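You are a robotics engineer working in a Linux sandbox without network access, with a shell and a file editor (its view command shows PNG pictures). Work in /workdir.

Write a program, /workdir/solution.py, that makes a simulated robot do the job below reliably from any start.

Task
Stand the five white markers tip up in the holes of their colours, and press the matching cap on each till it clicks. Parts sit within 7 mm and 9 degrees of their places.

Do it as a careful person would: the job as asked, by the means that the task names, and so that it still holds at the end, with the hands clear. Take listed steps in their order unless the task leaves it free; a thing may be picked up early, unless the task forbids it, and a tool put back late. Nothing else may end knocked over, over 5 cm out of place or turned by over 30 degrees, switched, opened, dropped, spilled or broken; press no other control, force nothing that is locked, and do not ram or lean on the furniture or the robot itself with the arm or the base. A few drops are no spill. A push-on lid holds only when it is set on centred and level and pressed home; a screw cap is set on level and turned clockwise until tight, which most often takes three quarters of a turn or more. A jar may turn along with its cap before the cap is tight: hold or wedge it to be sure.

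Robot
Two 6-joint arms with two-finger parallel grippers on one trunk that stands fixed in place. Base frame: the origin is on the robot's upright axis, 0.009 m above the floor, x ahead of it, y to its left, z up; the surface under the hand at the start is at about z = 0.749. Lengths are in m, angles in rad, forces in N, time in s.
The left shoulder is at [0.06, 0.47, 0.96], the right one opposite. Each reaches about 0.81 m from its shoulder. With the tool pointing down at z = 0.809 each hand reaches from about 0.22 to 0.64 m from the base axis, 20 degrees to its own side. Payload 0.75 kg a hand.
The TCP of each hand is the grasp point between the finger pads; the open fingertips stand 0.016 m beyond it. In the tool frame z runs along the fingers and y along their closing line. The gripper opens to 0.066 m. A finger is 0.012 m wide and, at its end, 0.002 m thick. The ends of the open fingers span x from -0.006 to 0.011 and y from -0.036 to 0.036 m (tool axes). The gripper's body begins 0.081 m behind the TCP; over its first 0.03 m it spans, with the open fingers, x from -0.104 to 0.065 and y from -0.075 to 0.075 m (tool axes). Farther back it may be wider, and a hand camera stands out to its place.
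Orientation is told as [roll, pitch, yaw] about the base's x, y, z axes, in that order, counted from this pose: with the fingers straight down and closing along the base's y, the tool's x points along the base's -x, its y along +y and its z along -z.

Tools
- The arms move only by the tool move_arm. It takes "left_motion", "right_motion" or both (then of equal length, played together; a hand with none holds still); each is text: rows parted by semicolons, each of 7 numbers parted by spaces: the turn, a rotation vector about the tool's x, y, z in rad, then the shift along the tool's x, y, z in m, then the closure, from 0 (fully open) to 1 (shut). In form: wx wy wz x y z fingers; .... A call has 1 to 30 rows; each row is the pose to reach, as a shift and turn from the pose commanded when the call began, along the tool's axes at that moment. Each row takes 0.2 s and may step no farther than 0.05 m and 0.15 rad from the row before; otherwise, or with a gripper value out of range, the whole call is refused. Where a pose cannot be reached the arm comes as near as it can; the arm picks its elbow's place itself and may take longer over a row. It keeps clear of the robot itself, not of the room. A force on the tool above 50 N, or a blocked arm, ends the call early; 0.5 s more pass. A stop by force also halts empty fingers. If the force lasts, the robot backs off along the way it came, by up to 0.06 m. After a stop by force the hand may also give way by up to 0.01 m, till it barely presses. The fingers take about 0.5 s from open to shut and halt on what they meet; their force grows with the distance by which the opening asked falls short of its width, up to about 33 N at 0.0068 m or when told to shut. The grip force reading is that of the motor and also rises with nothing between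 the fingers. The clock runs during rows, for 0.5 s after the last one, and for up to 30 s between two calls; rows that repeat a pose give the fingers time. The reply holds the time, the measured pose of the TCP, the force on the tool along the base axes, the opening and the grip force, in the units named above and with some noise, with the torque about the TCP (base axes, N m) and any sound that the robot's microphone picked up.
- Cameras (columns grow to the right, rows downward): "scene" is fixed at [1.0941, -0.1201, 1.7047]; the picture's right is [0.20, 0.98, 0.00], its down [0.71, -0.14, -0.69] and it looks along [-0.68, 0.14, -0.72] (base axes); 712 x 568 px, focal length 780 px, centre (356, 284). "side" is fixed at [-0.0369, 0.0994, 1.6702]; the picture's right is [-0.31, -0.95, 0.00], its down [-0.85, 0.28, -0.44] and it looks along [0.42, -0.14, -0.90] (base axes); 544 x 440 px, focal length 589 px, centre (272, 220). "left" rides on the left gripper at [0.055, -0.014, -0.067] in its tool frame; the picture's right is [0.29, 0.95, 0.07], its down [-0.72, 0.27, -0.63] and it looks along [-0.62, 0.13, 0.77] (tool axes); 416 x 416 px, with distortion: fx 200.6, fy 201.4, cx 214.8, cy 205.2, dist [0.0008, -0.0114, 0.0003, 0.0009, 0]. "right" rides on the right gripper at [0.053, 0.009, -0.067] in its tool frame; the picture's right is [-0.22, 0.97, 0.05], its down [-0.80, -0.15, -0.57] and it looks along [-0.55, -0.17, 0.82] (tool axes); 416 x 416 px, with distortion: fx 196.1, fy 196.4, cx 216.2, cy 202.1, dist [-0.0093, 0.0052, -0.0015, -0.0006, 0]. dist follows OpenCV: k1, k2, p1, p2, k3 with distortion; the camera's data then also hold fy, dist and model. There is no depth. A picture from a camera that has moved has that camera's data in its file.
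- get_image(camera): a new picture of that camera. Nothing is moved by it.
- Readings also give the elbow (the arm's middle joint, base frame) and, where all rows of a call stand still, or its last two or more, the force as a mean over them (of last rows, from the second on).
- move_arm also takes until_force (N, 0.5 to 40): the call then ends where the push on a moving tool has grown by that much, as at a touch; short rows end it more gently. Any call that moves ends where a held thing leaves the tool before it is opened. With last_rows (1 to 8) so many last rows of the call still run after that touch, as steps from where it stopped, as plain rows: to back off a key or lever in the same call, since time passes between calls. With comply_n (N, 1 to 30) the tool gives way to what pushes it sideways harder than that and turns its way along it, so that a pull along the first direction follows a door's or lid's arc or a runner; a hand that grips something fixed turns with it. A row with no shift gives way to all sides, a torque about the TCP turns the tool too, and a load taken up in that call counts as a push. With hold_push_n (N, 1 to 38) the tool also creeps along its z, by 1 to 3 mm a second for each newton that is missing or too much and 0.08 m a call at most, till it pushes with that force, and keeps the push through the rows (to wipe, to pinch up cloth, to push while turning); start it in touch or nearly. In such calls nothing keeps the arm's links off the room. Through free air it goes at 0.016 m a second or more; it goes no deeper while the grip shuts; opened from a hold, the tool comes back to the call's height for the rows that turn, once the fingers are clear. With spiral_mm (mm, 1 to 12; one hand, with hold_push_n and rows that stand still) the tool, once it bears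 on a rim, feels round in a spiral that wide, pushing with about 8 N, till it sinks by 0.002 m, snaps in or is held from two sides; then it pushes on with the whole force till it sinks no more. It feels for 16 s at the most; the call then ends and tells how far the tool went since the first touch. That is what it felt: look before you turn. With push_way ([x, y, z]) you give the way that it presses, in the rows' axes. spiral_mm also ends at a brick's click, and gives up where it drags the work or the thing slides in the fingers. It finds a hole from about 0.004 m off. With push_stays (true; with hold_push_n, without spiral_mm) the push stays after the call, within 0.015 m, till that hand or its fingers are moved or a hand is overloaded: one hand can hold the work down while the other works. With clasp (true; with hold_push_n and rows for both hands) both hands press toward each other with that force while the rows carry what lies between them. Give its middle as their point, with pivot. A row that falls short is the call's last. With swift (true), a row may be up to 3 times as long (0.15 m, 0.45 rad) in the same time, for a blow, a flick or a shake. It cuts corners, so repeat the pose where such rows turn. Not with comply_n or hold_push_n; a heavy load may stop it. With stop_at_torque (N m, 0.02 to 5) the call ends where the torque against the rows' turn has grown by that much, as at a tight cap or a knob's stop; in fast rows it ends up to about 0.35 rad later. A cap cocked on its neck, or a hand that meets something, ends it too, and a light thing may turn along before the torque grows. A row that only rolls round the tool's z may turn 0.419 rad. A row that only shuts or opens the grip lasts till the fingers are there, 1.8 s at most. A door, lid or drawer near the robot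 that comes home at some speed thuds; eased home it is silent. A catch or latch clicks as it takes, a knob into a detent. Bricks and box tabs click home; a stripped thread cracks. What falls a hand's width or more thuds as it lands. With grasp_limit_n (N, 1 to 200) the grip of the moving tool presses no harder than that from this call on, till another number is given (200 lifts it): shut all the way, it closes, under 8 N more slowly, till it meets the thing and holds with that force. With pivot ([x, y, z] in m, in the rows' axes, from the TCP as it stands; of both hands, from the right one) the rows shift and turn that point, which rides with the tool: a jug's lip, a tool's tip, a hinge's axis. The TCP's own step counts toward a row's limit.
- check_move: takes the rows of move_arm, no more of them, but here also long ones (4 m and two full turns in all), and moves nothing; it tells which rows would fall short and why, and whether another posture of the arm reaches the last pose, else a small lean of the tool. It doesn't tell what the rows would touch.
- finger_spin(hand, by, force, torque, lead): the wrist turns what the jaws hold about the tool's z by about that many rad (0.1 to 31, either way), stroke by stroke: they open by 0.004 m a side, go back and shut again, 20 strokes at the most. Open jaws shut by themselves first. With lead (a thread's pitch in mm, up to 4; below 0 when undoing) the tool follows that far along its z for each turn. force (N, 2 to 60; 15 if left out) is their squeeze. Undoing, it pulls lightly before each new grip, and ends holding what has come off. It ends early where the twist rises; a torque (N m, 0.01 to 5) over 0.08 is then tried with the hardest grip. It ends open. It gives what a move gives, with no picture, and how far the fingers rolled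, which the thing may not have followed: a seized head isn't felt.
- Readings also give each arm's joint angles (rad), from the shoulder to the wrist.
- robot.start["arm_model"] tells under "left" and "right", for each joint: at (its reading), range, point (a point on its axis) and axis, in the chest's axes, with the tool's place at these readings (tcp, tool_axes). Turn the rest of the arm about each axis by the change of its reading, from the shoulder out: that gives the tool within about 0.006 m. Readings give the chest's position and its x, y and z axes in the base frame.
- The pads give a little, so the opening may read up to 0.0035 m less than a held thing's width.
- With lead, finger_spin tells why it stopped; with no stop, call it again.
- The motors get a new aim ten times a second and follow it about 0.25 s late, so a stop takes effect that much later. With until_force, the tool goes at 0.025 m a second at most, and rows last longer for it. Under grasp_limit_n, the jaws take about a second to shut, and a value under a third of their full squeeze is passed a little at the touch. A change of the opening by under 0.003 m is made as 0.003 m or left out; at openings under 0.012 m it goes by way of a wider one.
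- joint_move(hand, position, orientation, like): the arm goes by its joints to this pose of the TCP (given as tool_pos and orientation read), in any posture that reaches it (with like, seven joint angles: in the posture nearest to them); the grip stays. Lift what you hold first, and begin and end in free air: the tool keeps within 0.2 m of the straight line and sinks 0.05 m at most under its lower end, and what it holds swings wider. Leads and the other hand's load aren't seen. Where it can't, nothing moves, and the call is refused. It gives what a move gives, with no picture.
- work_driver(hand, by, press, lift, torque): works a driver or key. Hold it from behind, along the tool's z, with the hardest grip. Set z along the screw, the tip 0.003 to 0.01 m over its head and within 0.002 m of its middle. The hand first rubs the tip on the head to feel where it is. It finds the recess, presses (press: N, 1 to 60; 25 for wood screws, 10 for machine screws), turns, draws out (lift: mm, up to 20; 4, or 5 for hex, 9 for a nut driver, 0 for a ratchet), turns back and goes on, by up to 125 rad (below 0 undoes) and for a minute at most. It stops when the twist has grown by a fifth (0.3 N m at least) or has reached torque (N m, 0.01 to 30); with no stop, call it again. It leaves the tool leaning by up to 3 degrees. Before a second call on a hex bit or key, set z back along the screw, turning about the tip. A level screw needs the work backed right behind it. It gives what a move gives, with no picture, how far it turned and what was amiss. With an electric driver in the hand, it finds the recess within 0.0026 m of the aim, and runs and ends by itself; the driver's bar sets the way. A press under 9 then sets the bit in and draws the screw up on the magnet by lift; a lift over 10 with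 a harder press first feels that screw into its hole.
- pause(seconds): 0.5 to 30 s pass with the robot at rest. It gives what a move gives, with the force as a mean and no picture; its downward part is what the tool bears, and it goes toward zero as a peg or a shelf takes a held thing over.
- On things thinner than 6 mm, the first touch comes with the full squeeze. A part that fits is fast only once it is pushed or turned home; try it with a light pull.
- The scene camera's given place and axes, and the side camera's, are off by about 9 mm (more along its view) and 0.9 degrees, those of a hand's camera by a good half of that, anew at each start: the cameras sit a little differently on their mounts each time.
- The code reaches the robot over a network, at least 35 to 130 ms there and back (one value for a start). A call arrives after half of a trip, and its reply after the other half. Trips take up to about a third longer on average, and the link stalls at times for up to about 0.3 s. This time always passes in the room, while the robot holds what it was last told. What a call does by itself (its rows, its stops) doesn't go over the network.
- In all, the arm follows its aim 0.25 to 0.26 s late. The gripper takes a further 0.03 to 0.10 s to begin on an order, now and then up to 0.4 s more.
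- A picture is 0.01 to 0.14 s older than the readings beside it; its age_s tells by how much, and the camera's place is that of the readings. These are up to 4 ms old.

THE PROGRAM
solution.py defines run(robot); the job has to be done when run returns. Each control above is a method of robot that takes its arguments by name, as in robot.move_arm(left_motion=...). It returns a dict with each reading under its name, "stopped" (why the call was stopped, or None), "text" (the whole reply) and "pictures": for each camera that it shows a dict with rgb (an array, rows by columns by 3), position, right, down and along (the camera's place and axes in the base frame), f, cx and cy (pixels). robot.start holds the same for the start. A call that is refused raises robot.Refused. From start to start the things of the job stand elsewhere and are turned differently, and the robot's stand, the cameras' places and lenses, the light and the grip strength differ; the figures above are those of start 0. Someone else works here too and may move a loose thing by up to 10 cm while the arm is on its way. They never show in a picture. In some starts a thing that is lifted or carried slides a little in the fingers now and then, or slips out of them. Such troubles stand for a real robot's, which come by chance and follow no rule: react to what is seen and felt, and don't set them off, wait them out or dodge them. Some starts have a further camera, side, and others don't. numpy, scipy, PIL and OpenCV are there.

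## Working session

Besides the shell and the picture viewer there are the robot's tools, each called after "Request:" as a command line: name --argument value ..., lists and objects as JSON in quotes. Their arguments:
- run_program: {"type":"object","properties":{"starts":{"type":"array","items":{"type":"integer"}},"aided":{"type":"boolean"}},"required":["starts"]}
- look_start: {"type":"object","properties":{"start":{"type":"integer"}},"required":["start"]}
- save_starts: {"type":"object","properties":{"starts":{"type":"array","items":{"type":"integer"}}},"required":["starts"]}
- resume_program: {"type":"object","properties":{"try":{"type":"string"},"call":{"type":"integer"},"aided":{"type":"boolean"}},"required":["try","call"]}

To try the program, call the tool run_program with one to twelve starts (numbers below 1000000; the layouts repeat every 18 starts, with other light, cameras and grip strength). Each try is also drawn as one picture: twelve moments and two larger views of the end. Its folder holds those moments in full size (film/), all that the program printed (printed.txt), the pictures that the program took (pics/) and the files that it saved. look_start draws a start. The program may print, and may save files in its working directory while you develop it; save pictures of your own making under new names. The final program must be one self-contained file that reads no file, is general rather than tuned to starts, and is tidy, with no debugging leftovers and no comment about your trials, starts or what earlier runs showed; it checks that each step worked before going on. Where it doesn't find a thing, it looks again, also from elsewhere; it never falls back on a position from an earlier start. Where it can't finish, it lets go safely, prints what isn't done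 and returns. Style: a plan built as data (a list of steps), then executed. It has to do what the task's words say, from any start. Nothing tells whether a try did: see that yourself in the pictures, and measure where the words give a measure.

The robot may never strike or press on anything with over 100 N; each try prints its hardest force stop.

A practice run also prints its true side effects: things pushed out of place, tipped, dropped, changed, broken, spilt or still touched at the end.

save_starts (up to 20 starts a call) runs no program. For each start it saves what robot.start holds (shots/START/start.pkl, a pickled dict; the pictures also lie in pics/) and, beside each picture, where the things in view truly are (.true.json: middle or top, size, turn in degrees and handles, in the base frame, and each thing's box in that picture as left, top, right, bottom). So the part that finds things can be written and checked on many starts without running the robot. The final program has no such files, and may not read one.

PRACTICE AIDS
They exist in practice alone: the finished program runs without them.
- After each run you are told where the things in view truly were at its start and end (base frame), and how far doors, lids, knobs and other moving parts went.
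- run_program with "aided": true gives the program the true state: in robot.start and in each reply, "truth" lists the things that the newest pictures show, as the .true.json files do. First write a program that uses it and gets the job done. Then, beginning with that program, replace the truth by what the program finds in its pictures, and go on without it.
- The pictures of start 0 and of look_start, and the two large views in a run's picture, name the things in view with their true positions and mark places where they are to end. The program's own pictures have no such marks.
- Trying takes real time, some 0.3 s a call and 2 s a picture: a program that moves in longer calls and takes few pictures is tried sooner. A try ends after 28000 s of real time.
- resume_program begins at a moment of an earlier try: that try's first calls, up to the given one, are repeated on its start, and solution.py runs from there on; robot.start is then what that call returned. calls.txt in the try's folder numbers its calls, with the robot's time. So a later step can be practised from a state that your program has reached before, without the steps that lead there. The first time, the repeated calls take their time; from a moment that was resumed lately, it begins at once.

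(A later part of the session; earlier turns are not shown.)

Request:
run_program --starts '[110,113,115,116,117,120]'

```text
start 110: the program ran to its end; ended at 650 s after 477 calls; force stops 0; side effects: none; picture: runs/013_start110/film.png
truly, at the start (base frame, m): marker stand middle [0.4, 0.188, 0.781], turned -84.0 degrees; red brush marker middle [0.359, 0.041, 0.765], turned -85.0 degrees; orange brush marker middle [0.368, -0.01, 0.765], turned 82.0 degrees; green brush marker middle [0.214, 0.258, 0.765], turned 8.0 degrees; blue brush marker middle [0.341, 0.423, 0.765], turned -99.0 degrees; purple brush marker middle [0.328, 0.324, 0.765], turned -70.0 degrees; red marker cap middle [0.269, 0.099, 0.765], turned -90.0 degrees; orange marker cap middle [0.312, -0.056, 0.765], turned -35.0 degrees; green marker cap middle [0.333, 0.223, 0.765], turned -54.0 degrees; blue marker cap middle [0.229, 0.147, 0.765], turned 159.0 degrees; purple marker cap middle [0.283, 0.202, 0.765], turned 10.0 degrees; flower print scrap middle [0.507, 0.466, 0.76], turned -147.0 degrees; cassette middle [0.39, -0.213, 0.766], turned -22.0 degrees; light yellow fine end cap middle [0.565, 0.463, 0.768], turned -137.0 degrees; sky blue brush end cap middle [0.418, 0.638, 0.765], turned 4.0 degrees; trial print card middle [0.546, 0.521, 0.76], turned -11.0 degrees
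truly, at the end (base frame, m): marker stand middle [0.4, 0.188, 0.781], turned -84.0 degrees; red brush marker middle [0.391, 0.266, 0.83], turned -87.0 degrees; orange brush marker middle [0.397, 0.226, 0.83], turned -84.0 degrees; green brush marker middle [0.401, 0.188, 0.83], turned -85.0 degrees; blue brush marker middle [0.403, 0.148, 0.83], turned -83.0 degrees; purple brush marker middle [0.409, 0.108, 0.83], turned -85.0 degrees; red marker cap middle [0.391, 0.266, 0.882], turned -139.0 degrees; orange marker cap middle [0.397, 0.226, 0.882], turned -164.0 degrees; green marker cap middle [0.401, 0.188, 0.882], turned -125.0 degrees; blue marker cap middle [0.403, 0.148, 0.882], turned -177.0 degrees; purple marker cap middle [0.409, 0.108, 0.882], turned -175.0 degrees; white thumb nut middle [0.326, -0.319, 0.787], turned -37.0 degrees; runner cover middle [0.328, -0.32, 0.774], turned -37.0 degrees; refill middle [0.324, -0.318, 0.769], turned -37.0 degrees; purple runner middle [0.328, -0.32, 0.776], turned -37.0 degrees; flower print scrap middle [0.507, 0.466, 0.76], turned -147.0 degrees
truly, parts that move: tape runner roller turns from 0 (shut) to 360 (open) degrees: -0 at the start, -0 to -0 on the way, -0 at the end
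Trying to stand the orange marker in its hole: the orange marker is no longer where it was.
Trying to stand the green marker in its hole: the left arm fell short (out of reach).
Trying to stand the green marker in its hole: the left arm fell short (out of reach).
Trying to stand the green marker in its hole: the left arm fell short (out of reach).
Trying to stand the green marker in its hole: the left arm fell short (out of reach).
Trying to stand the green marker in its hole: the left arm fell short (out of reach).
All five markers stand in their holes, capped.

start 113: the program ran to its end; ended at 663 s after 473 calls; force stops 0; side effects: none; picture: runs/013_start113/film.png
truly, at the start (base frame, m): marker stand middle [0.471, 0.019, 0.775], turned -80.0 degrees; red brush marker middle [0.444, -0.109, 0.759], turned -91.0 degrees; orange brush marker middle [0.409, -0.177, 0.759], turned 97.0 degrees; green brush marker middle [0.377, 0.186, 0.759], turned -84.0 degrees; blue brush marker middle [0.424, 0.236, 0.759], turned -95.0 degrees; purple brush marker middle [0.397, 0.066, 0.759], turned -3.0 degrees; red marker cap middle [0.399, -0.067, 0.759], turned 24.0 degrees; orange marker cap middle [0.48, 0.332, 0.759], turned -78.0 degrees; green marker cap middle [0.47, -0.265, 0.759], turned 84.0 degrees; blue marker cap middle [0.321, -0.161, 0.759], turned 104.0 degrees; purple marker cap middle [0.325, 0.08, 0.759], turned 63.0 degrees; white thumb nut middle [0.354, -0.447, 0.782], turned -89.0 degrees; runner cover middle [0.354, -0.449, 0.769], turned -89.0 degrees; refill middle [0.354, -0.444, 0.764], turned -89.0 degrees; purple runner middle [0.354, -0.449, 0.77], turned -89.0 degrees; cassette middle [0.512, -0.397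, 0.76], turned -99.0 degrees
truly, at the end (base frame, m): marker stand middle [0.469, 0.024, 0.775], turned -80.0 degrees; red brush marker middle [0.456, 0.1, 0.823], turned -72.0 degrees; orange brush marker middle [0.463, 0.061, 0.823], turned -81.0 degrees; green brush marker middle [0.47, 0.024, 0.823], turned -80.0 degrees; blue brush marker middle [0.476, -0.014, 0.823], turned -90.0 degrees; purple brush marker middle [0.481, -0.052, 0.823], turned -81.0 degrees; red marker cap middle [0.456, 0.1, 0.873], turned -151.0 degrees; orange marker cap middle [0.463, 0.061, 0.873], turned -169.0 degrees; green marker cap middle [0.47, 0.024, 0.873], turned -171.0 degrees; blue marker cap middle [0.476, -0.014, 0.873], turned -169.0 degrees; purple marker cap middle [0.482, -0.052, 0.873], turned -179.0 degrees; white thumb nut middle [0.354, -0.447, 0.782], turned -89.0 degrees; runner cover middle [0.354, -0.449, 0.769], turned -89.0 degrees; refill middle [0.354, -0.444, 0.764], turned -89.0 degrees; purple runner middle [0.354, -0.449, 0.77], turned -89.0 degrees; cassette middle [0.512, -0.397, 0.76], turned -99.0 degrees
Trying to put the red cap on: the red cap is no longer where it was.
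All five markers stand in their holes, capped.

start 115: the program ran to its end; ended at 637 s after 488 calls; force stops 0; side effects: none; picture: runs/013_start115/film.png
truly, at the start (base frame, m): marker stand middle [0.495, 0.025, 0.792], turned -91.0 degrees; red brush marker middle [0.305, -0.007, 0.774], turned 10.0 degrees; orange brush marker middle [0.345, 0.162, 0.774], turned -100.0 degrees; green brush marker middle [0.388, 0.116, 0.774], turned -74.0 degrees; blue brush marker middle [0.354, -0.221, 0.774], turned -103.0 degrees; purple brush marker middle [0.429, -0.163, 0.774], turned 99.0 degrees; red marker cap middle [0.34, 0.237, 0.774], turned 73.0 degrees; orange marker cap middle [0.368, -0.064, 0.774], turned -149.0 degrees; green marker cap middle [0.31, -0.112, 0.774], turned -83.0 degrees; blue marker cap middle [0.37, -0.307, 0.774], turned -147.0 degrees; purple marker cap middle [0.506, 0.156, 0.776], turned -178.0 degrees; flower print scrap middle [0.598, 0.238, 0.769], turned -151.0 degrees
truly, at the end (base frame, m): marker stand middle [0.495, 0.025, 0.792], turned -91.0 degrees; red brush marker middle [0.495, 0.104, 0.841], turned -92.0 degrees; orange brush marker middle [0.494, 0.065, 0.841], turned -88.0 degrees; green brush marker middle [0.493, 0.024, 0.841], turned -90.0 degrees; blue brush marker middle [0.492, -0.014, 0.841], turned -92.0 degrees; purple brush marker middle [0.492, -0.055, 0.841], turned -91.0 degrees; red marker cap middle [0.493, 0.104, 0.893], turned 178.0 degrees; orange marker cap middle [0.492, 0.065, 0.893], turned -170.0 degrees; green marker cap middle [0.491, 0.024, 0.893], turned 175.0 degrees; blue marker cap middle [0.49, -0.015, 0.893], turned -179.0 degrees; purple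 marker cap middle [0.49, -0.055, 0.893], turned 168.0 degrees; white thumb nut middle [0.396, -0.459, 0.795], turned -124.0 degrees; runner cover middle [0.395, -0.461, 0.783], turned -124.0 degrees; refill middle [0.397, -0.457, 0.778], turned -124.0 degrees; purple runner middle [0.395, -0.461, 0.784], turned -124.0 degrees; cassette middle [0.494, -0.448, 0.775], turned -129.0 degrees
truly, parts that move: tape runner roller turns from 0 (shut) to 360 (open) degrees: 0 at the start, 0 to 0 on the way, 0 at the end
All five markers stand in their holes, capped.

start 116: the program ran to its end; ended at 874 s after 624 calls; force stops 0; side effects: none; picture: runs/013_start116/film.png
truly, at the start (base frame, m): marker stand middle [0.451, -0.152, 0.784], turned -92.0 degrees; red brush marker middle [0.44, -0.013, 0.768], turned 84.0 degrees; orange brush marker middle [0.404, 0.106, 0.768], turned -64.0 degrees; green brush marker middle [0.4, -0.353, 0.768], turned -105.0 degrees; blue brush marker middle [0.346, -0.109, 0.768], turned 162.0 degrees; purple brush marker middle [0.396, -0.298, 0.768], turned 93.0 degrees; red marker cap middle [0.304, 0.061, 0.768], turned -155.0 degrees; orange marker cap middle [0.315, -0.264, 0.768], turned 145.0 degrees; green marker cap middle [0.308, -0.2, 0.768], turned 18.0 degrees; blue marker cap middle [0.383, -0.217, 0.768], turned -97.0 degrees; purple marker cap middle [0.398, -0.141, 0.768], turned -91.0 degrees; sky blue brush end cap middle [0.563, 0.264, 0.768], turned -7.0 degrees; flower print scrap middle [0.617, 0.077, 0.763], turned -158.0 degrees; slate grey brush end cap middle [0.613, 0.255, 0.768], turned 0.0 degrees; sky blue marker middle [0.569, 0.307, 0.768], turned -7.0 degrees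; trial print card middle [0.666, 0.123, 0.763], turned -22.0 degrees
truly, at the end (base frame, m): marker stand middle [0.451, -0.151, 0.784], turned -92.0 degrees; red brush marker middle [0.453, -0.073, 0.832], turned -106.0 degrees; orange brush marker middle [0.453, -0.112, 0.832], turned -92.0 degrees; green brush marker middle [0.451, -0.152, 0.832], turned -91.0 degrees; blue brush marker middle [0.451, -0.19, 0.832], turned -88.0 degrees; purple brush marker middle [0.45, -0.229, 0.832], turned -92.0 degrees; red marker cap middle [0.453, -0.073, 0.883], turned 159.0 degrees; orange marker cap middle [0.453, -0.112, 0.883], turned 177.0 degrees; blue marker cap middle [0.451, -0.19, 0.883], turned 177.0 degrees; purple marker cap middle [0.45, -0.229, 0.883], turned 180.0 degrees; white thumb nut middle [0.281, -0.648, 0.789], turned -40.0 degrees; cassette middle [0.454, -0.591, 0.769], turned -145.0 degrees; runner cover middle [0.283, -0.65, 0.777], turned -40.0 degrees; refill middle [0.279, -0.647, 0.772], turned -40.0 degrees; purple runner middle [0.283, -0.65, 0.778], turned -40.0 degrees; sky blue fine end cap middle [0.578, 0.38, 0.768], turned 173.0 degrees
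Trying to put the red cap on: the red cap lies the other way round.
Trying to put the red cap on: the red cap lies the other way round.
Trying to put the green cap on: the green cap lies the other way round.
Trying to press the green cap till it clicks: the green cap has come off.
Trying to put the red cap on: the red cap lies the other way round.
Trying to put the red cap on: the red cap lies the other way round.
Trying to put the green cap on: the green cap was not found.
Trying to put the green cap on: the green cap was not found.
Trying to put the green cap on: the green cap was not found.
Trying to put the green cap on: the green cap was not found.
Not in place: green cap.

start 117: the program ran to its end; ended at 689 s after 526 calls; force stops 0; side effects: none; picture: runs/013_start117/film.png
truly, at the start (base frame, m): marker stand middle [0.47, 0.188, 0.788], turned -82.0 degrees; red brush marker middle [0.41, -0.025, 0.772], turned 82.0 degrees; orange brush marker middle [0.406, 0.014, 0.772], turned -92.0 degrees; green brush marker middle [0.397, 0.354, 0.772], turned -79.0 degrees; blue brush marker middle [0.395, 0.411, 0.772], turned -76.0 degrees; purple brush marker middle [0.339, 0.197, 0.772], turned -31.0 degrees; red marker cap middle [0.371, -0.091, 0.772], turned 63.0 degrees; orange marker cap middle [0.283, 0.331, 0.772], turned 33.0 degrees; green marker cap middle [0.351, 0.084, 0.772], turned -103.0 degrees; blue marker cap middle [0.399, 0.222, 0.772], turned -105.0 degrees; purple marker cap middle [0.412, 0.08, 0.772], turned 111.0 degrees; white thumb nut middle [0.422, -0.265, 0.794], turned -123.0 degrees; runner cover middle [0.42, -0.267, 0.781], turned -123.0 degrees; refill middle [0.423, -0.263, 0.776],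 turned -123.0 degrees; purple runner middle [0.42, -0.267, 0.783], turned -123.0 degrees; flower print scrap middle [0.597, 0.43, 0.767], turned -148.0 degrees
truly, at the end (base frame, m): marker stand middle [0.47, 0.188, 0.788], turned -82.0 degrees; red brush marker middle [0.46, 0.266, 0.836], turned -84.0 degrees; orange brush marker middle [0.465, 0.228, 0.836], turned -82.0 degrees; green brush marker middle [0.47, 0.188, 0.836], turned -84.0 degrees; blue brush marker middle [0.476, 0.15, 0.836], turned -82.0 degrees; purple brush marker middle [0.48, 0.111, 0.836], turned -80.0 degrees; red marker cap middle [0.46, 0.266, 0.887], turned -83.0 degrees; orange marker cap middle [0.465, 0.228, 0.887], turned -172.0 degrees; green marker cap middle [0.47, 0.188, 0.887], turned -147.0 degrees; blue marker cap middle [0.399, 0.222, 0.772], turned -105.0 degrees; purple marker cap middle [0.48, 0.111, 0.887], turned -170.0 degrees; white thumb nut middle [0.422, -0.265, 0.794], turned -123.0 degrees; runner cover middle [0.42, -0.267, 0.781], turned -123.0 degrees; refill middle [0.423, -0.263, 0.776], turned -123.0 degrees; purple runner middle [0.42, -0.267, 0.783], turned -123.0 degrees; sky blue brush end cap middle [0.513, 0.605, 0.772], turned 2.0 degrees
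truly, parts that move: tape runner roller turns from 0 (shut) to 360 (open) degrees: 0 at the start, 0 to 0 on the way, 0 at the end
Trying to put the red cap on: the right arm fell short (stopped in row 11 (right hand): the held thing left the tool; the commanded pose is now the measured one).
Trying to put the orange cap on: the orange cap does not go over the tip.
Trying to put the blue cap on: the blue cap is no longer where it was.
Trying to put the blue cap on: the blue cap lies the other way round.
Trying to put the blue cap on: the blue cap is no longer where it was.
Trying to put the blue cap on: the blue cap is no longer where it was.
Trying to put the blue cap on: the blue cap is no longer where it was.
Trying to put the blue cap on: the blue cap lies the other way round.
Not in place: blue cap.

start 120: the program ran to its end; ended at 702 s after 526 calls; force stops 0; side effects: none; picture: runs/013_start120/film.png
truly, at the start (base frame, m): marker stand middle [0.459, 0.078, 0.784], turned -102.0 degrees; red brush marker middle [0.368, 0.249, 0.768], turned 91.0 degrees; orange brush marker middle [0.396, -0.185, 0.768], turned -90.0 degrees; green brush marker middle [0.409, -0.075, 0.768], turned 80.0 degrees; blue brush marker middle [0.434, 0.209, 0.768], turned -91.0 degrees; purple brush marker middle [0.329, 0.156, 0.768], turned 174.0 degrees; red marker cap middle [0.304, -0.149, 0.768], turned -84.0 degrees; orange marker cap middle [0.289, 0.163, 0.768], turned 128.0 degrees; green marker cap middle [0.365, 0.003, 0.768], turned 153.0 degrees; blue marker cap middle [0.385, 0.105, 0.768], turned 135.0 degrees; purple marker cap middle [0.342, 0.305, 0.768], turned -98.0 degrees; white thumb nut middle [0.333, -0.404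, 0.792], turned -51.0 degrees; flower print scrap middle [0.617, 0.313, 0.763], turned -154.0 degrees; runner cover middle [0.335, -0.405, 0.778], turned -51.0 degrees; refill middle [0.332, -0.401, 0.773], turned -51.0 degrees; purple runner middle [0.335, -0.405, 0.78], turned -51.0 degrees
truly, at the end (base frame, m): marker stand middle [0.46, 0.078, 0.784], turned -102.0 degrees; red brush marker middle [0.477, 0.152, 0.83], turned -103.0 degrees; orange brush marker middle [0.468, 0.116, 0.83], turned -62.0 degrees; green brush marker middle [0.461, 0.078, 0.83], turned -72.0 degrees; blue brush marker middle [0.453, 0.041, 0.83], turned -99.0 degrees; purple brush marker middle [0.444, 0.004, 0.83], turned -99.0 degrees; red marker cap middle [0.477, 0.152, 0.88], turned -170.0 degrees; orange marker cap middle [0.468, 0.116, 0.88], turned 168.0 degrees; green marker cap middle [0.461, 0.078, 0.88], turned 169.0 degrees; blue marker cap middle [0.453, 0.041, 0.88], turned 167.0 degrees; purple marker cap middle [0.444, 0.004, 0.88], turned -149.0 degrees; white thumb nut middle [0.333, -0.404, 0.792], turned -51.0 degrees; runner cover middle [0.335, -0.405, 0.778], turned -51.0 degrees; refill middle [0.332, -0.401, 0.773], turned -51.0 degrees; purple runner middle [0.335, -0.405, 0.78], turned -51.0 degrees; cassette middle [0.493, -0.41, 0.769], turned -43.0 degrees
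truly, parts that move: tape runner roller turns from 0 (shut) to 360 (open) degrees: 0 at the start, 0 to 0 on the way, 0 at the end
Trying to put the blue cap on: the blue cap is no longer where it was.
Trying to put the blue cap on: the blue cap lies the other way round.
All five markers stand in their holes, capped.
```

```bash
cd /workdir; python dev/rep.py 013
```

```text
== 013_start110
   97 FAILED stand the orange marker in its hole the orange marker is no longer where it was
   141 FAILED stand the green marker in its hole the left arm fell short (out of reach)
   147 FAILED stand the green marker in its hole the left arm fell short (out of reach)
   221 FAILED stand the green marker in its hole the left arm fell short (out of reach)
   228 FAILED stand the green marker in its hole the left arm fell short (out of reach)
   233 FAILED stand the green marker in its hole the left arm fell short (out of reach)
  slid 243 stand the green marker [ 0.6 -0.2 -1.7 -1.7] [0.5 0.9] 6.937
   cal 11 9 probes 1010011000111211 down 35 32 34 34 32 snaps 12 8 12 12 16 cov 1.0 1.0 1.0 1.0 1.0 | 78load0.59 218idbc0.46 227take0.71 260hole0.70 263load0.47 349take0.61
== 013_start113
   270 FAILED put the red cap on the red cap is no longer where it was
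   cal 12 12 probes 11121011111 down 33 31 34 36 28 snaps 12 12 12 12 12 cov 1.0 1.0 1.0 1.0 1.0 | 256load0.57 422load0.59 455lean0.68
== 013_start115
  slid 389 put the blue cap [ 0.5  0.3  0.  -7.1] [0.4 0.6] 4.551
   cal 12 12 probes 2121111121 down 32 34 33 35 34 snaps 16 16 20 16 8 cov 1.0 1.0 1.0 1.0 1.0 | 209hole0.68 236hole0.44 346load0.59 387grippedF20 389load0.56 441take0.61
== 013_start116
   268 FAILED put the red cap on the red cap lies the other way round
   274 FAILED put the red cap on the red cap lies the other way round
   314 FAILED put the green cap on the green cap lies the other way round
   357 HEARD heard: thud put the green cap
   358 HEARD heard: thud press the green cap
   360 FAILED press the green cap till it clicks the green cap has come off
   465 FAILED put the red cap on the red cap lies the other way round
   473 FAILED put the red cap on the red cap lies the other way round
   500 FAILED put the green cap on the green cap was not found
   526 FAILED put the green cap on the green cap was not found
  slid 549 put the red cap [ 3.   0.3 -0.8 -1.9] [0.6 0.8] 4.536
   597 FAILED put the green cap on the green cap was not found
   623 FAILED put the green cap on the green cap was not found
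   cal 10 11 probes 2115100106110000100 down 34 36 34 34 34 snaps 16 16 16 16 cov 1.0 0.0 1.0 1.0 1.0 | 326load0.59 337load0.59 341load0.57 349load0.59 353lean0.55 483idgc0.46 542grippedF18 580idgc0.41
== 013_start117
  slid 233 stand the purple marker [-0.4  0.3  2.4 -0.5] [0.6 0.8] 3.049
   263 FAILED put the red cap on the right arm fell short (stopped in row 11 (right hand): the held thing left the tool; the commanded pose is now the measured one)
   338 FAILED put the orange cap on the orange cap does not go over the tip
   418 FAILED put the blue cap on the blue cap is no longer where it was
   428 FAILED put the blue cap on the blue cap lies the other way round
   489 FAILED put the blue cap on the blue cap is no longer where it was
   501 FAILED put the blue cap on the blue cap is no longer where it was
   515 FAILED put the blue cap on the blue cap is no longer where it was
   525 FAILED put the blue cap on the blue cap lies the other way round
   cal 12 7 probes 11111021110010000 down 34 34 33 34 32 snaps 12 20 16 16 cov 1.0 1.0 1.0 1.0 | 337overF18 416take0.70 418take0.33 486take0.63 489take0.33 499take0.70 501take0.35 511take0.69 515take0.38
== 013_start120
  slid 107 stand the orange marker [ 0.6  0.1 -0.1 -1.2] [0.4 0.7] 4.082
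  slid 120 stand the orange marker [-0.2  0.4 -1.1 -1.5] [0.7 0.8] 8.968
   274 moved orange cap [444.6 142.5   0. ]
   431 FAILED put the blue cap on the blue cap is no longer where it was
   444 FAILED put the blue cap on the blue cap lies the other way round
   cal 12 10 probes 181111110011 down 33 33 34 35 34 snaps 16 12 12 12 16 cov 1.0 1.0 1.0 1.0 1.0 | 92idbc0.42 107hole0.71 166probeF15 188idbc0.41 211load0.48 274idoc0.6 274idbc0.5 301idbc0.5 367idbc0.5 406load0.58 425idbc0.51 431take0.59 447idbc0.5 462load0.59 480idbc0.41
```

```bash
cd /workdir && ls && wc -l src/* dev/*.py && ls runs 2>/dev/null | tail -20
```

```text
dev
pics
runs
shots
solution.py
src
start0
    82 src/a_geometry.py
    70 src/b_things.py
   210 src/c_vision.py
    78 src/d_find.py
   171 src/e_arm.py
    67 src/f_hand.py
   133 src/g_world.py
   124 src/h_plan.py
   127 src/i_holds.py
   192 src/j_survey.py
   344 src/k_handle.py
    65 src/l_run.py
     6 dev/build.py
    87 dev/calib.py
    34 dev/col.py
   283 dev/e1.py
   110 dev/e2.py
    56 dev/e3.py
   184 dev/e4.py
    22 dev/e5.py
     4 dev/ed.py
    56 dev/fing.py
    41 dev/fing2.py
    21 dev/fr.py
    29 dev/fr2.py
    25 dev/fr3.py
    15 dev/fr4.py
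    16 dev/fr5.py
    27 dev/kerr.py
    32 dev/kerr2.py
    30 dev/kin0.py
    13 dev/kp.py
     6 dev/m1.py
     6 dev/m2.py
     4 dev/m_survey.py
     9 dev/mo.py
    10 dev/mont.py
    19 dev/pl.py
    41 dev/pnp.py
    40 dev/rec.py
    31 dev/rep.py
    43 dev/replay.py
  1685 dev/sol.py
    11 dev/summ.py
    25 dev/t_cal.py
    30 dev/t_false.py
    25 dev/t_find.py
     9 dev/t_k.py
    20 dev/t_mouth.py
     8 dev/t_plan.py
    12 dev/t_set.py
    54 dev/t_sim.py
    14 dev/t_taper.py
    17 dev/t_why.py
     9 dev/t_why2.py
    61 dev/vis0.py
    16 dev/z.py
  4959 total
005_start6
008_start0
008_start13
009_start0
010_start0
010_start13
011_start111
011_start114
011_start118
011_start121
012_start109
012_start112
012_start118
012_start119
013_start110
013_start113
013_start115
013_start116
013_start117
013_start120
```

```bash
cd /workdir && cat src/a_geometry.py src/b_things.py src/c_vision.py
```

```text
"""Stand five markers tip up in the holes of their colours and press their caps on.

The arms first look over the table, which locates the parts and calibrates joints, cameras and
fingertips. Each part is then taken with a tilted hand, its lower end toward the hand camera, so
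that the camera sees both the part and its goal while the part is brought in.

Poses are 4 x 4 matrices in the base frame. A part's origin is at the end that is to point down
(a marker's butt, a cap's mouth) and its z runs along it. A twist is (turn, shift).
"""
import copy
import itertools
import re
from collections import Counter, namedtuple

import cv2
import numpy as np
from scipy.spatial import ConvexHull
from scipy.spatial.transform import Rotation

X, Y, Z = np.eye(3)


class StepFailed(Exception):
    """A step did not have the effect that it should have."""


# ---------------------------------------------------------------- geometry

def rot(turn):
    return cv2.Rodrigues(np.asarray(turn, float))[0]


def frame(axes=np.eye(3), at=(0, 0, 0)):
    pose = np.eye(4)
    pose[:3, :3], pose[:3, 3] = axes, at
    return pose


def inverse(pose):
    return frame(pose[:3, :3].T, -pose[:3, 3] @ pose[:3, :3])


def carry(pose, points):
    return np.asarray(points) @ pose[:3, :3].T + pose[:3, 3]


def shifted(pose, shift):
    return frame(pose[:3, :3], pose[:3, 3] + shift)


def from_twist(twist):
    return frame(rot(twist[:3]), twist[3:])


def to_twist(pose):
    return np.r_[Rotation.from_matrix(pose[:3, :3]).as_rotvec(), pose[:3, 3]]


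def norm(vectors):
    return np.linalg.norm(vectors, axis=-1)


def unit(vectors):
    return vectors / np.maximum(norm(vectors), 1e-12)[..., None]


def heading(vector):
    return np.arctan2(vector[1], vector[0])


def angle_between(a, b):
    return np.arccos(np.clip(unit(a) @ unit(b), -1, 1))


def distance_to_segment(points, a, b):
    along = np.clip((points - a) @ (b - a) / ((b - a) @ (b - a)), 0, 1)
    return norm(points - a - along[..., None] * (b - a))


def distance_to_box(points, low, high):
    outside = np.maximum(low - points, points - high)
    return norm(np.maximum(outside, 0)) + np.minimum(outside.max(-1), 0)
# ---------------------------------------------------------------- the things of the job

Paint = namedtuple('Paint', 'hue lowest_hue highest_hue least_saturation')
PAINTS = {
    'red': Paint(0, -25, 14, 0.42),
    'orange': Paint(27, 14, 48, 0.50),
    'green': Paint(112, 80, 160, 0.27),
    'blue': Paint(218, 195, 240, 0.33),
    'purple': Paint(272, 246, 305, 0.27),
}
COLOURS = tuple(PAINTS)

# Nominal sizes. The survey measures the factor by which the real ones differ.
LENGTH = {'marker': 0.1265, 'cap': 0.0342}
HALF_WIDTH = 0.0074
SHOULDER = 0.0961
BUTT_MIDDLE, BAND_MIDDLE = 0.0097, 0.0883
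HOLE_PITCH = 0.0385
HOLE_DEPTH = 0.0386
STAND_SIZE = np.array([0.205, 0.058, 0.0458])

RIM = 32
Patch = namedtuple('Patch', 'points ends hollow')


def rim(height, radius, squareness=2.0):
    """Points round a circle or a rounded square, given in millimetres."""
    angles = np.arange(RIM) * 2 * np.pi / RIM
    c, s = np.cos(angles), np.sin(angles)
    reach = radius / (abs(c) ** squareness + abs(s) ** squareness) ** (1 / squareness)
    return np.c_[reach * c, reach * s, np.full(RIM, height)] / 1000


def solid(profile, squareness, *ends):
    """A convex coloured piece. An end is free, flush with a white piece or at a step to one."""
    return Patch(np.vstack([rim(z, r, squareness) for z, r in profile]), ends, False)


BUTT = solid([(0, 5.7), (1.5, 6.8), (19.3, 6.95)], 3.8, 'free', 'flush')
BAND = solid([(80.5, 6.9), (95.1, 6.9), (96.1, 6.1)], 3.8, 'flush', 'step')
NIB = solid([(114.4, 2.45), (121.5, 1.85), (126.5, 0.3)], 2.0, 'step', 'free')
CAP = solid([(0, 7.05), (20, 7.12), (28, 7.0), (33, 6.2), (34.2, 4.8)], 3.2, 'free', 'free')
RING = (Patch(rim(0, 15.15), (), False), Patch(rim(0, 9.6), (), True))


ASTRAY = ('lost', 'lying')


class Part:
    """A marker or a cap. Its state is 'lost', 'lying', 'held', 'placed' or, of a cap, 'home'."""

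    def __init__(self, kind, colour):
        self.kind, self.colour = kind, colour
        self.name = f'{colour} {kind}'
        self.pose, self.state, self.approach = None, 'lost', None
        self.patches = [(patch, colour) for patch in ((BUTT, BAND, NIB) if kind == 'marker' else (CAP,))]
        self.landmarks = np.outer([BUTT_MIDDLE, BAND_MIDDLE] if kind == 'marker' else [LENGTH[kind] / 2], Z)


class Stand:
    """The block with the holes. Its origin is in the middle of its top, its x along the row."""

    kind = name = 'stand'

    def __init__(self, order):
        self.pose, self.order = None, order
        self.holes = {colour: (i - 2) * HOLE_PITCH * X for i, colour in enumerate(order)}
        self.patches = [(ring._replace(points=ring.points + at), colour)
                        for colour, at in self.holes.items() for ring in RING]
        self.landmarks = np.array(list(self.holes.values()))
# ---------------------------------------------------------------- pictures

EDGE_INSET = 0.3
EDGE_NOISE = 1.0
MAP_CELL = 0.0015
MAP_GRID = np.stack(np.meshgrid(np.arange(0.12, 0.80, MAP_CELL), np.arange(-0.7, 0.7, MAP_CELL),
                                indexing='ij'), -1)

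Blob = namedtuple('Blob', 'centre area axis')
Edges = namedtuple('Edges', 'points slopes misses solid match')


def given_pose(data):
    return frame(Rotation.from_matrix(np.c_[data['right'], data['down'], data['along']]).as_matrix(), data['position'])


class Picture:
    """A white-balanced picture with its lens and the best known pose of its camera."""

    def __init__(self, camera, data, table, whites):
        self.camera = camera
        self.lens = np.array([[data['f'], 0, data['cx'] - 0.5],
                              [0, data.get('fy', data['f']), data['cy'] - 0.5], [0, 0, 1]])
        self.distortion = np.array(data.get('dist', np.zeros(5)), float)
        self.pose = given_pose(data)
        self.joints = self.opening = None
        self.inset = EDGE_INSET
        self.size = np.array(data['rgb'].shape[1::-1])
        self.hidden = np.zeros(data['rgb'].shape[:2], np.uint8)
        rgb = cv2.GaussianBlur(data['rgb'].astype(np.float32), (0, 0), 0.6)
        if len(whites) < 12:
            whites.append(self.table_colour(rgb, table))
        self.rgb = rgb / np.median(whites, 0)
        hue, saturation, value = cv2.split(cv2.cvtColor(self.rgb, cv2.COLOR_RGB2HSV))
        hue = (hue + 40) % 360 - 40
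        self.greys = np.uint8(saturation < 0.22) * np.uint8(1 + (value > 0.45))
        self.labels = np.zeros(hue.shape, np.uint8)
        for label, paint in enumerate(PAINTS.values(), 1):
            vivid = saturation * np.minimum(value / 0.3, 1) > paint.least_saturation
            self.labels[vivid & (hue >= paint.lowest_hue) & (hue < paint.highest_hue)] = label

    def table_colour(self, rgb, table):
        grid = MAP_GRID[100:270:6, 130:-130:6].reshape(-1, 2)
        pixels = self.project(np.c_[grid, np.full(len(grid), table)])
        inside = self.contains(pixels)
        colours = sample(rgb, pixels[inside]) if inside.sum() > 50 else rgb[::4, ::4].reshape(-1, 3)
        brightness = colours.min(1)
        return np.median(colours[brightness >= 0.75 * np.percentile(brightness, 90)], 0) + 1e-3

    @property
    def eye(self):
        return self.pose[:3, 3]

    def project(self, points):
        local = (points - self.eye) @ self.pose[:3, :3]
        depth = np.maximum(local[..., 2], 1e-3)
        x, y = local[..., 0] / depth, local[..., 1] / depth
        r = np.minimum(x * x + y * y, 3.5)
        k1, k2, p1, p2, k3 = self.distortion
        gain = 1 + r * (k1 + r * (k2 + r * k3)) + 2 * np.clip(p1 * y + p2 * x, -0.01, 0.01)
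        return np.stack([x * gain + p2 * r, y * gain + p1 * r], -1) * np.diag(self.lens)[:2] + self.lens[:2, 2]

    def contains(self, pixels, border=2):
        return ((pixels >= border) & (pixels < self.size - 1 - border)).all(-1)

    def shows(self, pixels):
        return self.contains(pixels) & (sample(self.hidden, pixels) == 0)

    def from_above(self, image, height):
        """An image of this camera, redrawn as a map of the level plane at that height."""
        return sample(image, self.project(np.dstack([MAP_GRID, np.full(MAP_GRID.shape[:2], height)])))

    def blobs(self, height, least_width=0.0):
        """The patches of each colour, as they would lie on the level plane at that height."""
        labels = self.from_above(self.labels, height)
        kernel = np.ones((2 * int(least_width / MAP_CELL / 2) + 1,) * 2, np.uint8)
        found = {colour: [] for colour in COLOURS}
        for label, colour in enumerate(COLOURS, 1):
            mask = cv2.morphologyEx((labels == label).astype(np.uint8), cv2.MORPH_OPEN, kernel)
            for contour in cv2.findContours(mask, cv2.RETR_EXTERNAL, cv2.CHAIN_APPROX_SIMPLE)[0]:
                m = cv2.moments(cv2.convexHull(contour))
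                area = m['m00'] * MAP_CELL ** 2
                if 60e-6 < area < 2000e-6:
                    centre = MAP_GRID[0, 0] + MAP_CELL * np.array([m['m01'], m['m10']]) / m['m00']
                    axis = np.arctan2(2 * m['mu11'], m['mu02'] - m['mu20']) / 2
                    found[colour].append(Blob(np.r_[centre, height], area, rot(axis * Z) @ X))
        return found

    def outline(self, points, patch):
        """Points along the border that a convex patch shows, with their outward normals."""
        pixels = self.project(points)
        if not self.contains(pixels).any() or abs(pixels).max() > 1500:
            return None
        first = cv2.convexHull(pixels.astype(np.float32), returnPoints=False)[:, 0]
        second = np.roll(first, -1)
        outward = (pixels[first] + pixels[second]) / 2 - pixels.mean(0)
        rims = points.reshape(-1, RIM, 3)
        for (index, neighbour), end in zip(((0, 1), (len(rims) - 1, -2)), patch.ends):
            centre = rims[index].mean(0)
            inward = rims[neighbour].mean(0) - centre
            if end == 'free' or inward @ (centre - self.eye) < 0:
                continue
            keep = (first // RIM != index) | (second // RIM != index)
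            first, second, outward = first[keep], second[keep], outward[keep]
            if end == 'flush':
                facing = (unit(rims[index] - centre) * unit(self.eye - rims[index])).sum(1)
                near = np.flatnonzero(facing > 0.45)
                arc = rims[index][near]
                first, second = np.r_[first, index * RIM + near], np.r_[second, index * RIM + (near + 1) % RIM]
                outward = np.r_[outward, self.project(arc) - self.project(arc + 0.05 * inward)]
        sides = pixels[second] - pixels[first]
        reached = np.cumsum(norm(sides))
        if len(sides) < 2 or reached[-1] < 5:
            return None
        normals = unit(sides[:, ::-1] * (1, -1))
        normals *= np.sign((normals * outward).sum(1, keepdims=True)) * (-1 if patch.hollow else 1)
        stations = np.arange(1, reached[-1], 2.0)
        side = np.searchsorted(reached, stations)
        back = ((reached[side] - stations) / norm(sides)[side])[:, None]
        return points[first[side]] * back + points[second[side]] * (1 - back), normals[side]

    def colour_edges(self, pixels, normals, colour, reach):
        """How far along each normal that colour ends, and whether it does within reach."""
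        track = tracks(pixels, normals, reach)
        tint = np.cos(np.radians(PAINTS[colour].hue - np.array([0, 120, 240]))) * 2 / 3
        own = sample(self.labels, track) == COLOURS.index(colour) + 1
        return steepest_fall(sample(self.rgb, track) @ tint, own, ~own & self.shows(track))

    def slopes(self, points, normals):
        """Pixels that the points move along their normals for each metre along x, y and z."""
        moved = self.project(points[:, None] + 1e-5 * np.eye(3)) - self.project(points)[:, None]
        return (moved * normals[:, None]).sum(-1) / 1e-5

    def edges(self, patches, pose, scale, reach):
        """Compare the outline of a thing at that pose with the picture. None if it is out of view."""
        rows, hits, shown, total = [], 0, 0, 0
        for patch, colour in patches:
            border = self.outline(carry(pose, patch.points * scale), patch)
            if border is None:
                continue
            points, normals = border
            pixels = self.project(points)
            offsets, found = self.colour_edges(pixels, normals, colour, reach)
            is_solid = np.full(len(points), bool(patch.ends))
            misses = -offsets - self.inset * is_solid
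            visible = self.shows(pixels) & self.shows(pixels + 2.5 * normals)
            rows.append(np.c_[points, self.slopes(points, normals), misses, is_solid][found & visible])
            hits += (found & visible & (abs(misses) < 1.2)).sum()
            shown, total = shown + visible.sum(), total + len(points)
        if shown < max(8, 0.15 * total):
            return None
        rows = np.vstack(rows)
        return Edges(rows[:, :3], rows[:, 3:6], rows[:, 6], rows[:, 7], hits / shown)


def sample(image, pixels):
    where = np.clip(pixels, -9, 9999).astype(np.float32).reshape(len(pixels), -1, 2)
    mode = cv2.INTER_NEAREST if image.dtype == np.uint8 else cv2.INTER_LINEAR
    return cv2.remap(image, where, None, mode).reshape(pixels.shape[:-1] + image.shape[2:])


def tracks(pixels, normals, reach):
    """Search lines across an outline, in steps of half a pixel."""
    return pixels[:, None] + np.arange(-reach - 2.5, reach + 2.6, 0.5)[:, None] * normals[:, None]


def steepest_fall(values, inside, outside):
    """Where on each search line the values fall from an inside to an outside stretch."""
    fall = values[:, :-2] - values[:, 2:]
    core = fall[:, 4:-4]
    offsets = (np.arange(core.shape[1]) - core.shape[1] // 2) / 2
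    peaks = (inside[:, :-10] | inside[:, 2:-8]) & outside[:, 10:] & (core >= fall[:, 3:-5]) & (core >= fall[:, 5:-3])
    strength = np.where(peaks, core, 0) / (1 + (offsets / offsets[-1]) ** 2)
    best = strength.argmax(1)
    around = np.take_along_axis(fall, best[:, None] + np.arange(9), 1)
    weights = np.maximum(around - 0.3 * around[:, 4:5], 0)
    return offsets[best] + weights @ np.linspace(-2, 2, 9) / (weights.sum(1) + 1e-9), strength.max(1) > 0.015


def twist_slopes(points, slopes):
    return np.c_[np.cross(points, slopes), slopes]


def robust_weights(misses, reach):
    return 1 / np.sqrt(1 + (misses / (0.25 * reach)) ** 2) / EDGE_NOISE


def fit_pose(patches, pose, scale, pictures, pivot, spread, reaches=(6, 4, 2, 2)):
    """Fit a thing's outline to pictures. It may move about the pivot frame by about `spread`."""
    twist, local = np.zeros(6), inverse(pivot) @ pose
    prior = 1 / np.r_[spread, np.full(len(pictures), 0.25)] ** 2
    for reach in reaches:
        normal, gradient = np.diag(prior), np.r_[twist, np.zeros(len(pictures))] * prior
        for picture, own_inset in zip(pictures, np.eye(len(pictures))):
            edges = picture.edges(patches, pose, scale, reach)
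            if edges is not None:
                slopes = twist_slopes(carry(inverse(pivot), edges.points) - twist[3:], edges.slopes @ pivot[:3, :3])
                weights = robust_weights(edges.misses, reach)
                rows = np.c_[slopes, np.outer(edges.solid, own_inset)] * weights[:, None]
                normal += rows.T @ rows
                gradient += rows.T @ (edges.misses * weights)
        twist -= np.linalg.solve(normal, gradient)[:6]
        pose = pivot @ from_twist(twist) @ local
    return pose


def match(patches, pose, scale, picture):
    """The share of a thing's outline that the picture confirms; None if it is out of view."""
    edges = picture.edges(patches, pose, scale, 2)
    return None if edges is None else edges.match
```

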